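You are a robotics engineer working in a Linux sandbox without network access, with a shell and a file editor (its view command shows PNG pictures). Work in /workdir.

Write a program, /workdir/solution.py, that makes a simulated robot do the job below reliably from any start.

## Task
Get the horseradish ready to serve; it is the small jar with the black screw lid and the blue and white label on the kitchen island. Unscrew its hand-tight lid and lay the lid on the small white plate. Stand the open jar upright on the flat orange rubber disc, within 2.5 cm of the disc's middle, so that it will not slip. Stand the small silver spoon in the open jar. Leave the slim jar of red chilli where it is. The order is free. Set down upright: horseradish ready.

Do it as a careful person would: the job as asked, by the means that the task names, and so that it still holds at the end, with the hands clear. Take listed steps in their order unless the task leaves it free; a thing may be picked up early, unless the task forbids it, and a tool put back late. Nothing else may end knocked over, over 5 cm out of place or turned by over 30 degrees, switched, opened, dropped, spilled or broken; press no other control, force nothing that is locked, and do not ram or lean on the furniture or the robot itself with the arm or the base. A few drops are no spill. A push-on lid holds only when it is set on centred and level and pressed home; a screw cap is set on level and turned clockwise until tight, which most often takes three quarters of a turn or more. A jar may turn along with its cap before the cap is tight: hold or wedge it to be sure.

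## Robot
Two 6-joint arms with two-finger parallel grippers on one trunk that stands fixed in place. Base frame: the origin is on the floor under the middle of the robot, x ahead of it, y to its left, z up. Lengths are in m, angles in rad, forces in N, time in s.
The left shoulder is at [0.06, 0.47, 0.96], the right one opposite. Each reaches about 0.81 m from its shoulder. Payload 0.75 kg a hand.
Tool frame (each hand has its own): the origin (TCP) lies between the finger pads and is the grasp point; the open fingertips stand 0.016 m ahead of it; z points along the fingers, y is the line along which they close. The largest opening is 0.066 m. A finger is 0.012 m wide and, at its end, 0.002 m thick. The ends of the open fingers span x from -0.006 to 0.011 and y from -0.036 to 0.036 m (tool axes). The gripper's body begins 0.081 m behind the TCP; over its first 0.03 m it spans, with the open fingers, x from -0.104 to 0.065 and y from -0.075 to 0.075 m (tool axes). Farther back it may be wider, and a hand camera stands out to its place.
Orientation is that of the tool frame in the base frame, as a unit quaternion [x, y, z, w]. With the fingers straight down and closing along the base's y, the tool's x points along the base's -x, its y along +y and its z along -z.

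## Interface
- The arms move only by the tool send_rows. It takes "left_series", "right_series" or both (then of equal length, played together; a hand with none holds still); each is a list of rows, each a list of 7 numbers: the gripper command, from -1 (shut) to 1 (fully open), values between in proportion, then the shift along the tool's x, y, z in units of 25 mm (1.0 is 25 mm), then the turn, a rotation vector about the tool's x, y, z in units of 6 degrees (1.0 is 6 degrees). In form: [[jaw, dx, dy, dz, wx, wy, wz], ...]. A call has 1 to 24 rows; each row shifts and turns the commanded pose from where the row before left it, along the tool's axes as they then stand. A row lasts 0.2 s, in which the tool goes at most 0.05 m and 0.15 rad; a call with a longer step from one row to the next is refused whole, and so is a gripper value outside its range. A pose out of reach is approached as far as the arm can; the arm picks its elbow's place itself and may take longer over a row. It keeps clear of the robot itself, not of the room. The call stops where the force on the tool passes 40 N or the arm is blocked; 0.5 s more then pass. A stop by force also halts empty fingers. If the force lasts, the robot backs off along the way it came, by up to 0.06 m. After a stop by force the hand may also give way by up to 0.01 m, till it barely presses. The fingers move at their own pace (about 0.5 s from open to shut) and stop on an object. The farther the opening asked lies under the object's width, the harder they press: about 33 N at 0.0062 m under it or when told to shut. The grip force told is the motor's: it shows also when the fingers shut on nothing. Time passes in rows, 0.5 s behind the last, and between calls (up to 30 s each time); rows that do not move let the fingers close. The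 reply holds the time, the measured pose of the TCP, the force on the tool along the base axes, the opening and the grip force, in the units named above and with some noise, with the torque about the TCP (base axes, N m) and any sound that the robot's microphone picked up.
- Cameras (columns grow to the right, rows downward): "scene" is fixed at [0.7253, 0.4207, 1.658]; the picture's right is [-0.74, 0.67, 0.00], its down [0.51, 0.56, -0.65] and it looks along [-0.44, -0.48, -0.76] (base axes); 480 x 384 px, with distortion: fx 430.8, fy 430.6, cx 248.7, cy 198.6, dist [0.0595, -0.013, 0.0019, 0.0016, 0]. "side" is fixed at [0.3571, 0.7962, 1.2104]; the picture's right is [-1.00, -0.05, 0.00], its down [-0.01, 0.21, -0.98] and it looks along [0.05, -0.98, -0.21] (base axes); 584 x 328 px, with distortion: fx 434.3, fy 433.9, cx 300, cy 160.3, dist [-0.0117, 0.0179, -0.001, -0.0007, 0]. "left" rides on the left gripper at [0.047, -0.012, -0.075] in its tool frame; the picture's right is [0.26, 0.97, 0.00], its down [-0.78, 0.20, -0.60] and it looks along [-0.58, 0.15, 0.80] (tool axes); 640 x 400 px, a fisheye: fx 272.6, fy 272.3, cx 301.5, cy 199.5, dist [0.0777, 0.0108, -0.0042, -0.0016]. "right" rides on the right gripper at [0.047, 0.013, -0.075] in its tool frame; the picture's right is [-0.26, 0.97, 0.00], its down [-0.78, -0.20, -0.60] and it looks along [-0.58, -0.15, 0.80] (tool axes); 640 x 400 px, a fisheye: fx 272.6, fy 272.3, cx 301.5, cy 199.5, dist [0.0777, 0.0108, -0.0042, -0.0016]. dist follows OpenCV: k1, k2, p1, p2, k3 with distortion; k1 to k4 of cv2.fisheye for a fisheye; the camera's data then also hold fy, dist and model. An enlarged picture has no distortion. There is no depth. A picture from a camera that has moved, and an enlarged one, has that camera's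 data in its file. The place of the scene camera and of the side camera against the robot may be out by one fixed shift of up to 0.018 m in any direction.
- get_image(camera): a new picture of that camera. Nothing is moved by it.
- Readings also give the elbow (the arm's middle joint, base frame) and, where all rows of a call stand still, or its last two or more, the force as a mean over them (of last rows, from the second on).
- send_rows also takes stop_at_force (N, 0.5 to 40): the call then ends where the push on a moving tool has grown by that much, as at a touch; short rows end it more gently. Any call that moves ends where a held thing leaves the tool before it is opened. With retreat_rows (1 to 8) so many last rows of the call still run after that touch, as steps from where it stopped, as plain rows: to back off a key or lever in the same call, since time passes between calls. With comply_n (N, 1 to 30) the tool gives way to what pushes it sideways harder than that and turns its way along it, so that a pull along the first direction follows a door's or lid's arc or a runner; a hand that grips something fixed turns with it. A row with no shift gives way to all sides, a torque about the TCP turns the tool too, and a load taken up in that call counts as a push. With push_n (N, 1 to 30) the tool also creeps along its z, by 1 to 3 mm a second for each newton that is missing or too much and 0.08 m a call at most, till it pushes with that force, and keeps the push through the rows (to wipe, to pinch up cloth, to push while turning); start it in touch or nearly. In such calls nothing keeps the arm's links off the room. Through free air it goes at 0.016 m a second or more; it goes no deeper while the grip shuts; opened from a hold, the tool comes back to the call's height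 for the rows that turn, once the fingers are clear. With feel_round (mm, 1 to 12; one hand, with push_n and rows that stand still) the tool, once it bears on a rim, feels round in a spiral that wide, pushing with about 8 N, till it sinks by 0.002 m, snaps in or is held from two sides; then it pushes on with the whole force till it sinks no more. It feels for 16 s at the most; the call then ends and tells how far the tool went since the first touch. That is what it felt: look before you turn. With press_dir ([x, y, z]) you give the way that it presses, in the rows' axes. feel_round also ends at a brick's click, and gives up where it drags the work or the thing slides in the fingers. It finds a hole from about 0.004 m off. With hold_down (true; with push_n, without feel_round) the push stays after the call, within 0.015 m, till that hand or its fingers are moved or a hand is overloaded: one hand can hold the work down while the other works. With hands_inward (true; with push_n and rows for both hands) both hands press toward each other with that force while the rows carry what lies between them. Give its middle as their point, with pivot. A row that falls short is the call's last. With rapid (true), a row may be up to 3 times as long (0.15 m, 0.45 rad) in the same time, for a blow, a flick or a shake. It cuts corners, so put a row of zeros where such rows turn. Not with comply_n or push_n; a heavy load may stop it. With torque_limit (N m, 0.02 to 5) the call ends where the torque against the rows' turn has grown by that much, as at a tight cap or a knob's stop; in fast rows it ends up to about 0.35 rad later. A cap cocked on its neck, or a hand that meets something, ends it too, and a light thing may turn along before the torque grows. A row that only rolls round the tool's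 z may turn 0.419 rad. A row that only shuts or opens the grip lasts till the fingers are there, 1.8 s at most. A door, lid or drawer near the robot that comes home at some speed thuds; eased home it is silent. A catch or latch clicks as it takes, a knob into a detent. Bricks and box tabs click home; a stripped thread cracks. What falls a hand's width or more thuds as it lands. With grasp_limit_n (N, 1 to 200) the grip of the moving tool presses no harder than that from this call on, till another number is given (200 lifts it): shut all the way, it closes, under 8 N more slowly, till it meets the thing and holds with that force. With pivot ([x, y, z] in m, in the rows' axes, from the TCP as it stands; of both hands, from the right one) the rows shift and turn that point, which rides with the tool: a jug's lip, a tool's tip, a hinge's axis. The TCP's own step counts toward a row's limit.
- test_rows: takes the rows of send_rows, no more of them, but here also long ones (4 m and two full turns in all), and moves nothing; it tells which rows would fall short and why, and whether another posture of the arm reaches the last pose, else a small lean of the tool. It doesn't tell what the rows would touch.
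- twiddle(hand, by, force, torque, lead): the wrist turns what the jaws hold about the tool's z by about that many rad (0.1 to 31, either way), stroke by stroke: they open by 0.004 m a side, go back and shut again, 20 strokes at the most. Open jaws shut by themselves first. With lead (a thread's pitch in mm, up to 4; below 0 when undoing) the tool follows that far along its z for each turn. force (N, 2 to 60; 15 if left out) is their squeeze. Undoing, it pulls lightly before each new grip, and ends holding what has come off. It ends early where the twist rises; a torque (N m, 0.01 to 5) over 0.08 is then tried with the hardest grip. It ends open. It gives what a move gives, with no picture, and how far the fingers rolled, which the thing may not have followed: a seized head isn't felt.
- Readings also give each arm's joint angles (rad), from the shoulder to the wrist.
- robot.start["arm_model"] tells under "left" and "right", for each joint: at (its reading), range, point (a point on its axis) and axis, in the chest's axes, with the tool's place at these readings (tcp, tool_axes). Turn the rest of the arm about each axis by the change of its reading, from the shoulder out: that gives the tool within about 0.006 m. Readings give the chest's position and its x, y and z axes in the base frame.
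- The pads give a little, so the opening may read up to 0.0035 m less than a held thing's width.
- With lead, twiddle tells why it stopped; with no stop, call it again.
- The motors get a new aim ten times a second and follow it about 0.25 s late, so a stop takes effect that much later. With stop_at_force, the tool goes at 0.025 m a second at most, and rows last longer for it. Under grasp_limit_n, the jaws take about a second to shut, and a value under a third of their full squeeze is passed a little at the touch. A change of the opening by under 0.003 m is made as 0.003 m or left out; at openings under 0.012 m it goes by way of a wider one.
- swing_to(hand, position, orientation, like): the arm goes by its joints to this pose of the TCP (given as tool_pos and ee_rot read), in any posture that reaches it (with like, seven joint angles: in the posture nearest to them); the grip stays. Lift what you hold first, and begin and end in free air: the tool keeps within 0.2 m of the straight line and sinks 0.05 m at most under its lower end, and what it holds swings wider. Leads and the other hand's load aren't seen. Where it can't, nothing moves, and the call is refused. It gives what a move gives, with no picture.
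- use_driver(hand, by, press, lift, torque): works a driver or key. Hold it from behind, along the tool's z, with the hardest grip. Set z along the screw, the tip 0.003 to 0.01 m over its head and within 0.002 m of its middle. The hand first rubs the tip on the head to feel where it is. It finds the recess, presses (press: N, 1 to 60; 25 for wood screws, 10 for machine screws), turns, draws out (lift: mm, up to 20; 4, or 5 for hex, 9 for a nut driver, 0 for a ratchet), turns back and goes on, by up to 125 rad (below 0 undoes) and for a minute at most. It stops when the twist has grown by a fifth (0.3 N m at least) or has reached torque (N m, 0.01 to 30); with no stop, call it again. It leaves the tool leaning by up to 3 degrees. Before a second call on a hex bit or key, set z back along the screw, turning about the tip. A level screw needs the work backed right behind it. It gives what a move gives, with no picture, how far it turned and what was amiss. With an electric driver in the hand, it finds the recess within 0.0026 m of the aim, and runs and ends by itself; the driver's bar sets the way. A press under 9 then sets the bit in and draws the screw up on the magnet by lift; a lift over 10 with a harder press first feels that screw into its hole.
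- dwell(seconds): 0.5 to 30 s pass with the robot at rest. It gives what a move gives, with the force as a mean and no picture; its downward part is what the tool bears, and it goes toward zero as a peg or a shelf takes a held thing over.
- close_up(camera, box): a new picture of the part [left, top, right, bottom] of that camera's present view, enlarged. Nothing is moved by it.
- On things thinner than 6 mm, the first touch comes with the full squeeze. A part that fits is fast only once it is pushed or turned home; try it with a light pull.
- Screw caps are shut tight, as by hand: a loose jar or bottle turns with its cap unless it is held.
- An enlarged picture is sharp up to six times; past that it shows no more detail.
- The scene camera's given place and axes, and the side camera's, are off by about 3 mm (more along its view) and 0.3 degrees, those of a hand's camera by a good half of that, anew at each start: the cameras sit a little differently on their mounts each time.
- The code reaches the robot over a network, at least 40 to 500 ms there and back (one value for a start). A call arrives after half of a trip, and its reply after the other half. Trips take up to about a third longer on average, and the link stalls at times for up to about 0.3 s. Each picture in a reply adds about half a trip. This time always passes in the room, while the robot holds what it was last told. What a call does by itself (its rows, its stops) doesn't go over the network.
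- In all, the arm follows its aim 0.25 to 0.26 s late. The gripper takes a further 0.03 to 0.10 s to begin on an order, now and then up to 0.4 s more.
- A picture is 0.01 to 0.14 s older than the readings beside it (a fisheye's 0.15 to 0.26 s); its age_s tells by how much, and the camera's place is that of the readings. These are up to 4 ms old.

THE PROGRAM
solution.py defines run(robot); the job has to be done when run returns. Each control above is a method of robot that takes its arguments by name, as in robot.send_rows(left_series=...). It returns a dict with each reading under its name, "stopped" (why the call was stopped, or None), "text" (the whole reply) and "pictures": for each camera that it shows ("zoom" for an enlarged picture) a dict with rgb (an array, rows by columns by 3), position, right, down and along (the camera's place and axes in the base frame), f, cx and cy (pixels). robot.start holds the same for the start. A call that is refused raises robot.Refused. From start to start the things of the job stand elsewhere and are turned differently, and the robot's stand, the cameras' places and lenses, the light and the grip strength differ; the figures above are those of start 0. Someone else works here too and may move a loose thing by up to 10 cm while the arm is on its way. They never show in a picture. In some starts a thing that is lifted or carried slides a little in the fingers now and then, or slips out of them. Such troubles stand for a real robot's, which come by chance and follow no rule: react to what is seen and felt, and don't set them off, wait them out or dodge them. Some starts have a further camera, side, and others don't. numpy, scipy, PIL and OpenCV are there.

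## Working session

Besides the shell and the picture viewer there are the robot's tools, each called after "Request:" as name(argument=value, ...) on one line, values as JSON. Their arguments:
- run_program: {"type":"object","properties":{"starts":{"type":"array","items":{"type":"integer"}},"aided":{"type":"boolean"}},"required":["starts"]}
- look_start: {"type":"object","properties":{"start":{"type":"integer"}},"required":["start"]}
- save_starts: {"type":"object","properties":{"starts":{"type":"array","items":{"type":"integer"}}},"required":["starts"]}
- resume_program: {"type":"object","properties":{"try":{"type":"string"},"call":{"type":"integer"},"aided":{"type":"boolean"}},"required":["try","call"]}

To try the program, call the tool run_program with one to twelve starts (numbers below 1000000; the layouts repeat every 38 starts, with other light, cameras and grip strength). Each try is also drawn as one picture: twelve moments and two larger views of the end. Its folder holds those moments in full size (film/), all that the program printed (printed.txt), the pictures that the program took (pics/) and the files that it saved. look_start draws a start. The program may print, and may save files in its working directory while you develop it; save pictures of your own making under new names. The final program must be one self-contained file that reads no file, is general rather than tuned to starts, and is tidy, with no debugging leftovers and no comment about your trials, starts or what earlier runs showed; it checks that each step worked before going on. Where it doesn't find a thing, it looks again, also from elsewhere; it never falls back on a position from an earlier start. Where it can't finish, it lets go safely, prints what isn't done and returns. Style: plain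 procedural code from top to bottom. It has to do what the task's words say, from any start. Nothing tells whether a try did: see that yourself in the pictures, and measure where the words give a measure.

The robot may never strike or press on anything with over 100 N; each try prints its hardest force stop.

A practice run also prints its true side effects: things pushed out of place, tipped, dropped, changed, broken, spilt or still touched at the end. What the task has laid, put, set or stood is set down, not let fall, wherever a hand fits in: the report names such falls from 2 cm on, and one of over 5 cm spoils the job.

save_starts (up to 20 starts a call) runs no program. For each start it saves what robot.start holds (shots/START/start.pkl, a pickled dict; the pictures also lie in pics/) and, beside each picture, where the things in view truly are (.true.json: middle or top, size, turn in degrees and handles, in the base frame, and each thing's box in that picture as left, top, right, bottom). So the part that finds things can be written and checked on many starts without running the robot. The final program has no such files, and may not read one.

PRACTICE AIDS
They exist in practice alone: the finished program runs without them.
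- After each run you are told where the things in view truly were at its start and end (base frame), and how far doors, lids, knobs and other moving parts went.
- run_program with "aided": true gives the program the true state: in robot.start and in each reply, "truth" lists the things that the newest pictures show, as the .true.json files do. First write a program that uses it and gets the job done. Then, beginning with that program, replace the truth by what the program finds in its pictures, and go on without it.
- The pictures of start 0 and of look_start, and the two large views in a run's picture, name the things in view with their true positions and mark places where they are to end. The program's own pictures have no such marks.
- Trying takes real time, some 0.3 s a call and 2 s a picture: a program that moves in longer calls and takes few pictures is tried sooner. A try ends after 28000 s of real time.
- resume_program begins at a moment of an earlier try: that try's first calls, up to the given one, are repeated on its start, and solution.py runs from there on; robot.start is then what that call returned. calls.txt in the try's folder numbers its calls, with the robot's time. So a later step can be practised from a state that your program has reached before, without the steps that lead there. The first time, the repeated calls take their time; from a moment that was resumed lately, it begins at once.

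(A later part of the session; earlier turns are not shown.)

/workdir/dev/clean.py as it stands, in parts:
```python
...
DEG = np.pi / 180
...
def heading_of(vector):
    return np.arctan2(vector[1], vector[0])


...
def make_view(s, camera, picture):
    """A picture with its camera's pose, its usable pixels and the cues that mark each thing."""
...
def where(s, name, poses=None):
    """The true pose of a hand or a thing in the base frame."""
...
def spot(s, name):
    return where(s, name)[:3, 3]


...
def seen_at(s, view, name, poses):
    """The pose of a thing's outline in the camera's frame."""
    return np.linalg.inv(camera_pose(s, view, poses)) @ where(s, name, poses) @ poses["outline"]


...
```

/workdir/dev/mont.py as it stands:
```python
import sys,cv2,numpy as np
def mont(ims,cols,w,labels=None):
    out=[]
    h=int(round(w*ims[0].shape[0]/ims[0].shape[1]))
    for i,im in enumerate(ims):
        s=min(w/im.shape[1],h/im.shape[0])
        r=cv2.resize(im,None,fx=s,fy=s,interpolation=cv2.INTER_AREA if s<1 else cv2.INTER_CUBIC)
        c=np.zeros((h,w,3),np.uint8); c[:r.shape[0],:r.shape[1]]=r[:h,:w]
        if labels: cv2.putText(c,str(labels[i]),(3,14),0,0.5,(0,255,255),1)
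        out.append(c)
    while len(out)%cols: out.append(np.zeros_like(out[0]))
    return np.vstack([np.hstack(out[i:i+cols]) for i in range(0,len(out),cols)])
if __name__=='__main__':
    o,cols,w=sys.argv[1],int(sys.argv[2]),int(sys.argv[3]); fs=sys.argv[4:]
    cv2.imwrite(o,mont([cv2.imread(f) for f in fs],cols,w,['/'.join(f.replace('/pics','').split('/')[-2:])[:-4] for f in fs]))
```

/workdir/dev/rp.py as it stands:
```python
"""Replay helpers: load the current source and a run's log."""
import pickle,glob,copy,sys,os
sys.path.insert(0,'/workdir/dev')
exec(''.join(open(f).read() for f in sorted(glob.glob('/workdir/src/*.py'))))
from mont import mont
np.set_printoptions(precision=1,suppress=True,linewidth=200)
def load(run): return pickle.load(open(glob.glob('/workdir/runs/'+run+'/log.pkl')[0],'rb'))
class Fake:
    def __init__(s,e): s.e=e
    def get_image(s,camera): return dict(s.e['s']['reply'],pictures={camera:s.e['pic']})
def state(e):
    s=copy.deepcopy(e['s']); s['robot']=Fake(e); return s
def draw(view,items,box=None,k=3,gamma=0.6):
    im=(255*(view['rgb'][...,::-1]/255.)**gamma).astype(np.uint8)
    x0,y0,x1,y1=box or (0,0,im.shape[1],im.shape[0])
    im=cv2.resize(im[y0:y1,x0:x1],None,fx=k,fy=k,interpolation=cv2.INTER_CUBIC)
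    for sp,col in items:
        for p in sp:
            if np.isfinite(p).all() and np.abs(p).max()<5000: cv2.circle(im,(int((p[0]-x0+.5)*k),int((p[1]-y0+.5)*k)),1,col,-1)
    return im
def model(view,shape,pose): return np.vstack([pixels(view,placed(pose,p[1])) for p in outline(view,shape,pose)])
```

Request:
run_program(starts=[46,48,52,65,74,39,41,66,70,44,53,57], aided=true)

```text
start 46: the program ran to its end; ended at 317 s after 115 calls; force stops 0; side effects: none; picture: runs/011_start46/film.png
truly, at the start (base frame, m): horseradish jar middle [0.42, -0.1, 0.943], turned 180.0 degrees; rubber jar ring middle [0.599, 0.127, 0.901], turned 88.0 degrees; coffee spoon middle [0.47, 0.19, 0.903], turned -90.0 degrees; mustard jar top [0.42, -0.1, 0.904], turned 180.0 degrees; lid middle [0.42, -0.1, 0.983], turned 180.0 degrees; small plate middle [0.49, -0.24, 0.911], turned 180.0 degrees
truly, at the end (base frame, m): horseradish jar middle [0.606, 0.132, 0.946], turned -177.0 degrees; rubber jar ring middle [0.599, 0.127, 0.901], turned 88.0 degrees; coffee spoon middle [0.607, 0.127, 0.966], turned 96.0 degrees; mustard jar top [0.606, 0.132, 0.907], turned -177.0 degrees; lid middle [0.489, -0.237, 0.911], turned 120.0 degrees; small plate middle [0.491, -0.239, 0.911], turned 180.0 degrees; herb jar middle [0.7, 0.1, 0.942], turned 180.0 degrees
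truly, parts that move: right stool seat slides from 0 (shut) to 140 (open) mm: 135 at the start, 135 to 135 on the way, 135 at the end
== lid_to_plate #5; == jar_to_disc #65; == spoon_to_jar #82; calls 115 real 1247 s cpu 71

start 48: the program ran to its end; ended at 367 s after 154 calls; force stops 0; side effects: none; picture: runs/011_start48/film.png
truly, at the start (base frame, m): horseradish jar middle [0.47, -0.15, 0.943], turned 180.0 degrees; rubber jar ring middle [0.579, -0.081, 0.901], turned 35.0 degrees; coffee spoon middle [0.52, 0.14, 0.903], turned -90.0 degrees; mustard jar top [0.47, -0.15, 0.904], turned 180.0 degrees; lid middle [0.47, -0.15, 0.983], turned 180.0 degrees; small plate middle [0.54, -0.29, 0.911], turned 180.0 degrees
truly, at the end (base frame, m): horseradish jar middle [0.576, -0.08, 0.946], turned -179.0 degrees; rubber jar ring middle [0.579, -0.081, 0.901], turned 35.0 degrees; coffee spoon middle [0.574, -0.075, 0.967], turned -65.0 degrees; mustard jar top [0.576, -0.08, 0.907], turned -179.0 degrees; lid middle [0.54, -0.291, 0.911], turned 73.0 degrees; small plate middle [0.54, -0.29, 0.911], turned 180.0 degrees; herb jar middle [0.75, 0.05, 0.942], turned 180.0 degrees
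truly, parts that move: right stool seat slides from 0 (shut) to 140 (open) mm: 135 at the start, 135 to 135 on the way, 135 at the end
== lid_to_plate #5; == jar_to_disc #86; == fetch_jar #86; == spoon_to_jar #114; calls 154 real 1389 s cpu 82

start 52: the program ran to its end; ended at 629 s after 312 calls; force stops 0; side effects: none; picture: runs/011_start52/film.png
truly, at the start (base frame, m): horseradish jar middle [0.47, -0.15, 0.943], turned 180.0 degrees; rubber jar ring middle [0.619, -0.071, 0.901], turned -35.0 degrees; coffee spoon middle [0.52, 0.14, 0.903], turned -90.0 degrees; mustard jar top [0.47, -0.15, 0.904], turned 180.0 degrees; lid middle [0.47, -0.15, 0.983], turned 180.0 degrees; small plate middle [0.54, -0.29, 0.911], turned 180.0 degrees
truly, at the end (base frame, m): horseradish jar middle [0.622, -0.071, 0.946], turned 180.0 degrees; rubber jar ring middle [0.619, -0.071, 0.901], turned -35.0 degrees; coffee spoon middle [0.517, 0.137, 0.903], turned -91.0 degrees; mustard jar top [0.622, -0.071, 0.907], turned 180.0 degrees; lid middle [0.542, -0.288, 0.911], turned 75.0 degrees; small plate middle [0.54, -0.29, 0.911], turned 180.0 degrees; herb jar middle [0.75, 0.05, 0.942], turned 180.0 degrees
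truly, parts that move: right stool seat slides from 0 (shut) to 140 (open) mm: 135 at the start, 135 to 135 on the way, 135 at the end
Not done: the spoon is not in the jar.
== lid_to_plate #5; == jar_to_disc #83; == fetch_jar #83; == spoon_to_jar #107; spoon_and_jar_show -> False; == spoon_to_jar #146; spoon_and_jar_show -> False; == spoon_to_jar #190; spoon_and_jar_show -> False; == spoon_to_jar #233; spoon_and_jar_show -> False; == spoon_to_jar #270; spoon_and_jar_show -> False; calls 312 real 2149 s cpu 188

start 65: the program ran to its end; ended at 370 s after 150 calls; force stops 0; side effects: none; picture: runs/011_start65/film.png
truly, at the start (base frame, m): horseradish jar middle [0.47, -0.1, 0.943], turned 180.0 degrees; rubber jar ring middle [0.616, -0.048, 0.901], turned -67.0 degrees; coffee spoon middle [0.52, 0.19, 0.903], turned -90.0 degrees; mustard jar top [0.47, -0.1, 0.904], turned 180.0 degrees; lid middle [0.47, -0.1, 0.983], turned 180.0 degrees; small plate middle [0.54, -0.24, 0.911], turned 180.0 degrees
truly, at the end (base frame, m): horseradish jar middle [0.619, -0.047, 0.946], turned -179.0 degrees; rubber jar ring middle [0.616, -0.048, 0.901], turned -67.0 degrees; coffee spoon middle [0.617, -0.043, 0.967], turned -58.0 degrees; mustard jar top [0.619, -0.047, 0.907], turned -179.0 degrees; lid middle [0.541, -0.239, 0.911], turned 92.0 degrees; small plate middle [0.541, -0.24, 0.911], turned -180.0 degrees; herb jar middle [0.75, 0.1, 0.942], turned 180.0 degrees
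truly, parts that move: right stool seat slides from 0 (shut) to 140 (open) mm: 135 at the start, 135 to 135 on the way, 135 at the end
== lid_to_plate #5; == jar_to_disc #88; == fetch_jar #88; == spoon_to_jar #113; calls 150 real 1372 s cpu 89

start 74: the program ran to its end; ended at 317 s after 143 calls; force stops 0; side effects: none; picture: runs/011_start74/film.png
truly, at the start (base frame, m): horseradish jar middle [0.52, -0.1, 0.943], turned 180.0 degrees; rubber jar ring middle [0.639, 0.046, 0.901], turned 107.0 degrees; coffee spoon middle [0.57, 0.19, 0.903], turned -90.0 degrees; mustard jar top [0.52, -0.1, 0.904], turned 180.0 degrees; lid middle [0.52, -0.1, 0.983], turned 180.0 degrees
truly, at the end (base frame, m): horseradish jar middle [0.641, 0.045, 0.946], turned -117.0 degrees; rubber jar ring middle [0.639, 0.046, 0.901], turned 107.0 degrees; coffee spoon middle [0.648, 0.032, 0.974], turned 124.0 degrees; mustard jar top [0.641, 0.045, 0.907], turned -117.0 degrees; small plate middle [0.59, -0.24, 0.911], turned 180.0 degrees; lid middle [0.596, -0.243, 0.911], turned 95.0 degrees
truly, parts that move: right stool seat slides from 0 (shut) to 140 (open) mm: 135 at the start, 135 to 135 on the way, 135 at the end
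== lid_to_plate #6; == jar_to_disc #87; == spoon_to_jar #108; calls 143 real 1282 s cpu 87

start 39: the program ran to its end; ended at 287 s after 127 calls; force stops 0; side effects: none; picture: runs/011_start39/film.png
truly, at the start (base frame, m): horseradish jar middle [0.47, -0.15, 0.943], turned 180.0 degrees; rubber jar ring middle [0.577, -0.054, 0.901], turned -75.0 degrees; coffee spoon middle [0.52, 0.14, 0.903], turned -90.0 degrees; mustard jar top [0.47, -0.15, 0.904], turned 180.0 degrees; lid middle [0.47, -0.15, 0.983], turned 180.0 degrees; small plate middle [0.54, -0.29, 0.911], turned 180.0 degrees
truly, at the end (base frame, m): horseradish jar middle [0.576, -0.055, 0.946], turned -169.0 degrees; rubber jar ring middle [0.577, -0.054, 0.901], turned -75.0 degrees; coffee spoon middle [0.577, -0.06, 0.967], turned 119.0 degrees; mustard jar top [0.576, -0.055, 0.907], turned -169.0 degrees; lid middle [0.541, -0.287, 0.911], turned 76.0 degrees; small plate middle [0.539, -0.29, 0.911], turned 180.0 degrees; herb jar middle [0.75, 0.05, 0.942], turned 180.0 degrees
truly, parts that move: right stool seat slides from 0 (shut) to 140 (open) mm: 135 at the start, 135 to 135 on the way, 135 at the end
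== lid_to_plate #5; == jar_to_disc #72; == spoon_to_jar #91; calls 127 real 1143 s cpu 76

start 41: the program ran to its end; ended at 330 s after 142 calls; force stops 0; side effects: none; picture: runs/011_start41/film.png
truly, at the start (base frame, m): horseradish jar middle [0.42, -0.1, 0.943], turned 180.0 degrees; rubber jar ring middle [0.563, -0.052, 0.901], turned 132.0 degrees; coffee spoon middle [0.47, 0.19, 0.903], turned -90.0 degrees; mustard jar top [0.42, -0.1, 0.904], turned 180.0 degrees; lid middle [0.42, -0.1, 0.983], turned 180.0 degrees; small plate middle [0.49, -0.24, 0.911], turned 180.0 degrees
truly, at the end (base frame, m): horseradish jar middle [0.562, -0.052, 0.946], turned -155.0 degrees; rubber jar ring middle [0.563, -0.052, 0.901], turned 132.0 degrees; coffee spoon middle [0.561, -0.057, 0.966], turned 82.0 degrees; mustard jar top [0.562, -0.052, 0.907], turned -155.0 degrees; lid middle [0.49, -0.238, 0.911], turned 118.0 degrees; small plate middle [0.489, -0.24, 0.911], turned 180.0 degrees; herb jar middle [0.7, 0.1, 0.942], turned 180.0 degrees
truly, parts that move: right stool seat slides from 0 (shut) to 140 (open) mm: 135 at the start, 135 to 135 on the way, 135 at the end
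== lid_to_plate #5; == jar_to_disc #74; == spoon_to_jar #91; ** #96 spoon MOVED [470.0 190.0 903.0] [520.0 131.0 903.0] yaw -89.0 tilt 0; close_in -> False; == spoon_to_jar #104; calls 142 real 1315 s cpu 89

start 66: the program ran to its end; ended at 351 s after 138 calls; force stops 0; side effects: none; picture: runs/011_start66/film.png
truly, at the start (base frame, m): horseradish jar middle [0.47, -0.05, 0.943], turned -180.0 degrees; rubber jar ring middle [0.614, 0.028, 0.901], turned -76.0 degrees; coffee spoon middle [0.52, 0.24, 0.903], turned -90.0 degrees; mustard jar top [0.47, -0.05, 0.904], turned -180.0 degrees; lid middle [0.47, -0.05, 0.983], turned 180.0 degrees; small plate middle [0.54, -0.19, 0.911], turned -180.0 degrees
truly, at the end (base frame, m): horseradish jar middle [0.614, 0.029, 0.946], turned -160.0 degrees; rubber jar ring middle [0.614, 0.028, 0.901], turned -76.0 degrees; coffee spoon middle [0.617, 0.025, 0.966], turned 138.0 degrees; mustard jar top [0.614, 0.029, 0.907], turned -160.0 degrees; lid middle [0.54, -0.188, 0.911], turned 98.0 degrees; small plate middle [0.541, -0.19, 0.911], turned -180.0 degrees; herb jar middle [0.75, 0.15, 0.942], turned -180.0 degrees
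truly, parts that move: right stool seat slides from 0 (shut) to 140 (open) mm: 135 at the start, 135 to 135 on the way, 135 at the end
== lid_to_plate #5; == jar_to_disc #78; == spoon_to_jar #95; calls 138 real 1321 s cpu 77

start 70: the program ran to its end; ended at 293 s after 129 calls; force stops 0; side effects: none; picture: runs/011_start70/film.png
truly, at the start (base frame, m): horseradish jar middle [0.42, -0.05, 0.943], turned -180.0 degrees; rubber jar ring middle [0.566, 0.144, 0.901], turned -130.0 degrees; coffee spoon middle [0.47, 0.24, 0.903], turned -90.0 degrees; mustard jar top [0.42, -0.05, 0.904], turned -180.0 degrees; lid middle [0.42, -0.05, 0.983], turned 180.0 degrees; small plate middle [0.49, -0.19, 0.911], turned -180.0 degrees
truly, at the end (base frame, m): horseradish jar middle [0.566, 0.144, 0.946], turned 178.0 degrees; rubber jar ring middle [0.566, 0.144, 0.901], turned -130.0 degrees; coffee spoon middle [0.571, 0.131, 0.973], turned 112.0 degrees; mustard jar top [0.566, 0.144, 0.907], turned 178.0 degrees; lid middle [0.491, -0.185, 0.911], turned 122.0 degrees; small plate middle [0.491, -0.189, 0.911], turned -180.0 degrees; herb jar middle [0.7, 0.15, 0.942], turned -180.0 degrees
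truly, parts that move: right stool seat slides from 0 (shut) to 140 (open) mm: 135 at the start, 135 to 135 on the way, 135 at the end
== find right jar #5; == lid_to_plate #10; == jar_to_disc #76; == spoon_to_jar #95; calls 129 real 1187 s cpu 84

start 44: the program ran to its end; ended at 303 s after 132 calls; force stops 0; side effects: none; picture: runs/011_start44/film.png
truly, at the start (base frame, m): horseradish jar middle [0.47, -0.1, 0.943], turned 180.0 degrees; rubber jar ring middle [0.484, 0.046, 0.901], turned 6.0 degrees; coffee spoon middle [0.52, 0.19, 0.903], turned -90.0 degrees; mustard jar top [0.47, -0.1, 0.904], turned 180.0 degrees; lid middle [0.47, -0.1, 0.983], turned 180.0 degrees; small plate middle [0.54, -0.24, 0.911], turned 180.0 degrees
truly, at the end (base frame, m): horseradish jar middle [0.485, 0.046, 0.946], turned -178.0 degrees; rubber jar ring middle [0.484, 0.046, 0.901], turned 6.0 degrees; coffee spoon middle [0.484, 0.041, 0.967], turned 86.0 degrees; mustard jar top [0.485, 0.046, 0.907], turned -178.0 degrees; lid middle [0.538, -0.238, 0.911], turned 96.0 degrees; small plate middle [0.54, -0.24, 0.911], turned 180.0 degrees; herb jar middle [0.75, 0.1, 0.942], turned 180.0 degrees
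truly, parts that move: right stool seat slides from 0 (shut) to 140 (open) mm: 135 at the start, 135 to 135 on the way, 135 at the end
== lid_to_plate #5; == jar_to_disc #70; == spoon_to_jar #86; == find left spoon #122; calls 132 real 1175 s cpu 91

start 53: the program ran to its end; ended at 413 s after 177 calls; force stops 0; side effects: none; picture: runs/011_start53/film.png
truly, at the start (base frame, m): horseradish jar middle [0.42, -0.1, 0.943], turned 180.0 degrees; rubber jar ring middle [0.613, -0.011, 0.901], turned -14.0 degrees; coffee spoon middle [0.47, 0.19, 0.903], turned -90.0 degrees; mustard jar top [0.42, -0.1, 0.904], turned 180.0 degrees; lid middle [0.42, -0.1, 0.983], turned 180.0 degrees; small plate middle [0.49, -0.24, 0.911], turned 180.0 degrees
truly, at the end (base frame, m): horseradish jar middle [0.613, -0.011, 0.946], turned -144.0 degrees; rubber jar ring middle [0.613, -0.011, 0.901], turned -14.0 degrees; coffee spoon middle [0.62, -0.023, 0.973], turned 109.0 degrees; mustard jar top [0.613, -0.011, 0.907], turned -144.0 degrees; lid middle [0.49, -0.239, 0.911], turned 117.0 degrees; small plate middle [0.49, -0.24, 0.911], turned 180.0 degrees; herb jar middle [0.7, 0.1, 0.942], turned 180.0 degrees; right stool seat middle [0.659, 0.258, 0.747], slid to 0.135 (shut 0.0, open 0.14)
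truly, parts that move: right stool seat slides from 0 (shut) to 140 (open) mm: 135 at the start, 135 to 135 on the way, 135 at the end
== lid_to_plate #5; == jar_to_disc #70; == spoon_to_jar #89; ** #93 spoon MOVED [470.0 190.0 903.0] [432.0 101.0 903.0] yaw -89.0 tilt 0; close_in -> False; == find left spoon #100; == spoon_to_jar #101; spoon_and_jar_show -> False; == spoon_to_jar #139; calls 177 real 1526 s cpu 120

start 57: the program ran to its end; ended at 339 s after 138 calls; force stops 0; side effects: none; picture: runs/011_start57/film.png
truly, at the start (base frame, m): horseradish jar middle [0.42, -0.1, 0.943], turned 180.0 degrees; rubber jar ring middle [0.455, 0.031, 0.901], turned -43.0 degrees; coffee spoon middle [0.47, 0.19, 0.903], turned -90.0 degrees; mustard jar top [0.42, -0.1, 0.904], turned 180.0 degrees; lid middle [0.42, -0.1, 0.983], turned 180.0 degrees; small plate middle [0.49, -0.24, 0.911], turned 180.0 degrees
truly, at the end (base frame, m): horseradish jar middle [0.455, 0.028, 0.946], turned -119.0 degrees; rubber jar ring middle [0.455, 0.031, 0.901], turned -43.0 degrees; coffee spoon middle [0.458, 0.014, 0.973], turned 97.0 degrees; mustard jar top [0.455, 0.028, 0.907], turned -119.0 degrees; lid middle [0.49, -0.236, 0.911], turned 118.0 degrees; small plate middle [0.49, -0.24, 0.911], turned -180.0 degrees; herb jar middle [0.7, 0.1, 0.942], turned 180.0 degrees; right stool seat middle [0.659, 0.258, 0.747], slid to 0.135 (shut 0.0, open 0.14)
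truly, parts that move: right stool seat slides from 0 (shut) to 140 (open) mm: 135 at the start, 135 to 135 on the way, 135 at the end
== lid_to_plate #5; == jar_to_disc #66; == spoon_to_jar #85; == find left spoon #124; calls 138 real 1303 s cpu 98
```

```bash
cd /workdir; sed -n '/== spoon_to_jar #107/,/== survey/p' runs/011_start52/log.txt | grep -vE "^ +#|settle|still_h" | sed 's/| inn[^]]*]//' | cut -c1-160| tr -s ' '; echo; sed -n '/== spoon_to_jar #101/,/== survey/p' runs/011_start53/log.txt | grep -vE "^ +#|settle|still_h" | sed 's/| inn[^]]*]//' | cut -c1-160 | tr -s ' '
```

```text
== spoon_to_jar #107
 plan_spoon_grasp -> 0.83 left 69.0 -30.0
L37 #108 t224 r | plate+83 disc+66 ojar+64/28/50 lid+88 chill+53 ERR jar[1.8 -8.4 0.6] t0
 watch_jar -> True
L38 #110 t236 l | disc+70 ojar+45/46/38 spoon+82/85 ERR jar[1.8 -8.4 0.7] t0
L39 #113 t242 l | disc+68 ojar+54/32/77 spoon+73/98 ERR jar[1.8 -8.2 0.7] t0
 close_in -> True
L40 #119 t251 l | disc+92 ojar+62/34/28 spoon+74/86 ERR jar[1.7 -8.0 0.7] t0
 shut_on -> True
L41 #122 t256 l | ERR jar[1.7 -8.0 0.7] t0 spoon[2.1 -3.1 -0.2] t1
L42 #125 t265 l | spoon-25/45 ERR jar[1.7 -8.0 0.7] t0 spoon[0.9 -3.2 2.4] t104
L43 #126 t265 r | plate+90 disc+62 ojar+63/25/57 lid+83 chill+71 ERR jar[1.7 -7.9 0.8] t0 spoon[1.0 -3.1 2.5] t104
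L44 #127 t265 s | plate+58 disc+62 ojar+86/47/58 lid-41 chill-33 | ERR jar[1.7 -8.2 0.9] t0 spoon[0.8 -4.3 1.5] t104
L45 #128 t265 l | spoon-37/29 ERR jar[1.7 -8.2 0.9] t0 spoon[0.8 -4.3 1.5] t104
L46 #129 t265 r | plate+93 disc+70 ojar+57/22/64 lid+83 chill+55 ERR jar[1.7 -8.1 0.9] t0 spoon[0.9 -4.2 1.5] t104
L47 #130 t265 s | plate+57 disc+68 ojar+81/48/57 lid-42 chill-32 | ERR jar[1.7 -8.3 1.0] t0 spoon[0.8 -4.4 1.5] t105
L48 #131 t265 l | spoon-24/49 ERR jar[1.7 -8.3 1.0] t0 spoon[0.8 -4.4 1.5] t105
L49 #132 t265 r | plate+85 disc+70 ojar+63/25/55 lid+82 chill+53 ERR jar[1.7 -8.3 1.0] t0 spoon[0.8 -4.3 1.6] t105
L50 #133 t265 s | plate+57 disc+68 ojar+86/48/55 lid-42 chill-34 | ERR jar[1.7 -8.4 1.0] t0 spoon[0.8 -4.4 0.6] t105
 spoon_and_jar_show -> False
== survey #142

== spoon_to_jar #101
 plan_spoon_grasp -> 1.00 left 76.0 -25.0
L39 #102 t238 r | plate+96 disc+54 ojar+64/10/27 lid+80 chill-43 ERR jar[0.0 -0.8 0.9] t0
 watch_jar -> True
L40 #104 t252 l | plate+61 lid-39 spoon+72/80 ERR jar[-0.3 -0.7 0.9] t0
L41 #106 t256 l | spoon+37/91 ERR jar[-0.2 -0.8 0.9] t0
 close_in -> True
L42 #112 t266 l | spoon+31/96 ERR jar[-0.1 -0.8 0.9] t0
 shut_on -> True
L43 #115 t270 l | chill+59 ERR jar[-0.3 -0.8 0.9] t0 spoon[-2.8 0.2 0.5] t0
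L44 #118 t280 l | ERR jar[-0.3 -0.8 0.9] t0 spoon[-4.5 -0.4 2.9] t90
L45 #119 t280 r | plate+88 disc-48 ojar+46/32/39 lid+78 chill-43 ERR jar[-0.2 -0.8 0.9] t0 spoon[-4.4 -0.3 2.9] t90
L46 #120 t280 s | plate+69 disc-46 ojar-34/8/35 lid+48 spoon-26/22 chill+51 | ERR jar[-0.2 -0.7 0.9] t0 spoon[-4.4 -0.3 3.0] t90
L47 #121 t280 l | ERR jar[-0.2 -0.7 0.9] t0 spoon[-4.4 -0.3 2.0] t90
L48 #122 t280 r | plate+88 disc+52 ojar+64/21/27 lid+78 chill+51 ERR jar[-0.1 -0.6 0.9] t0 spoon[-4.3 -0.2 2.0] t90
L49 #123 t280 s | plate+69 disc-47 ojar-32/8/32 lid+48 spoon-30/24 chill+58 | ERR jar[-0.1 -0.6 0.9] t0 spoon[-4.3 -0.2 2.0] t90
L50 #124 t280 l | ERR jar[-0.1 -0.6 0.9] t0 spoon[-4.3 -0.2 2.0] t90
L51 #125 t280 r | plate+85 disc+56 ojar+64/22/32 lid+75 chill+48 ERR jar[0.0 -0.4 1.0] t0 spoon[-4.3 -0.2 2.1] t90
L52 #126 t280 s | plate+70 disc-40 ojar-42/8/32 lid+55 spoon-26/22 chill+57 | ERR jar[0.0 -0.4 1.0] t0 spoon[-4.2 -0.2 1.1] t90
 spoon_and_jar_show -> False
== survey #135
```

```bash
cd /workdir/dev; export OMP_NUM_THREADS=1; python3 ov2.py o1.png 3 480 011_52:43,42 011_53:45,41,42 011_52:38; cat > t9.py <<'E'
from rp import *
for run,i in(('011_start52',43),('011_start53',45)):
    e=load(run)[i]; s=state(e); v=make_view(s,'right',e['pic']); P=seen_at(s,v,'spoon',s['pose']); eye=np.linalg.inv(P)[:3,3]
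    print(eye*1000, heading_of(where(s,'right')[:3,2])/DEG, spot(s,'right')*1000, heading_of(where(s,'left')[:3,2])/DEG)
E
python3 t9.py
```

```text
[-112.7  317.9   61.8] 47.37233294867021 [ 399.1 -232.1 1122.3] -30.81334249166663
[-90.6 381.1 -98.2] 48.707489439003474 [ 398.4 -232.1 1119.3] -56.140542896119044
```

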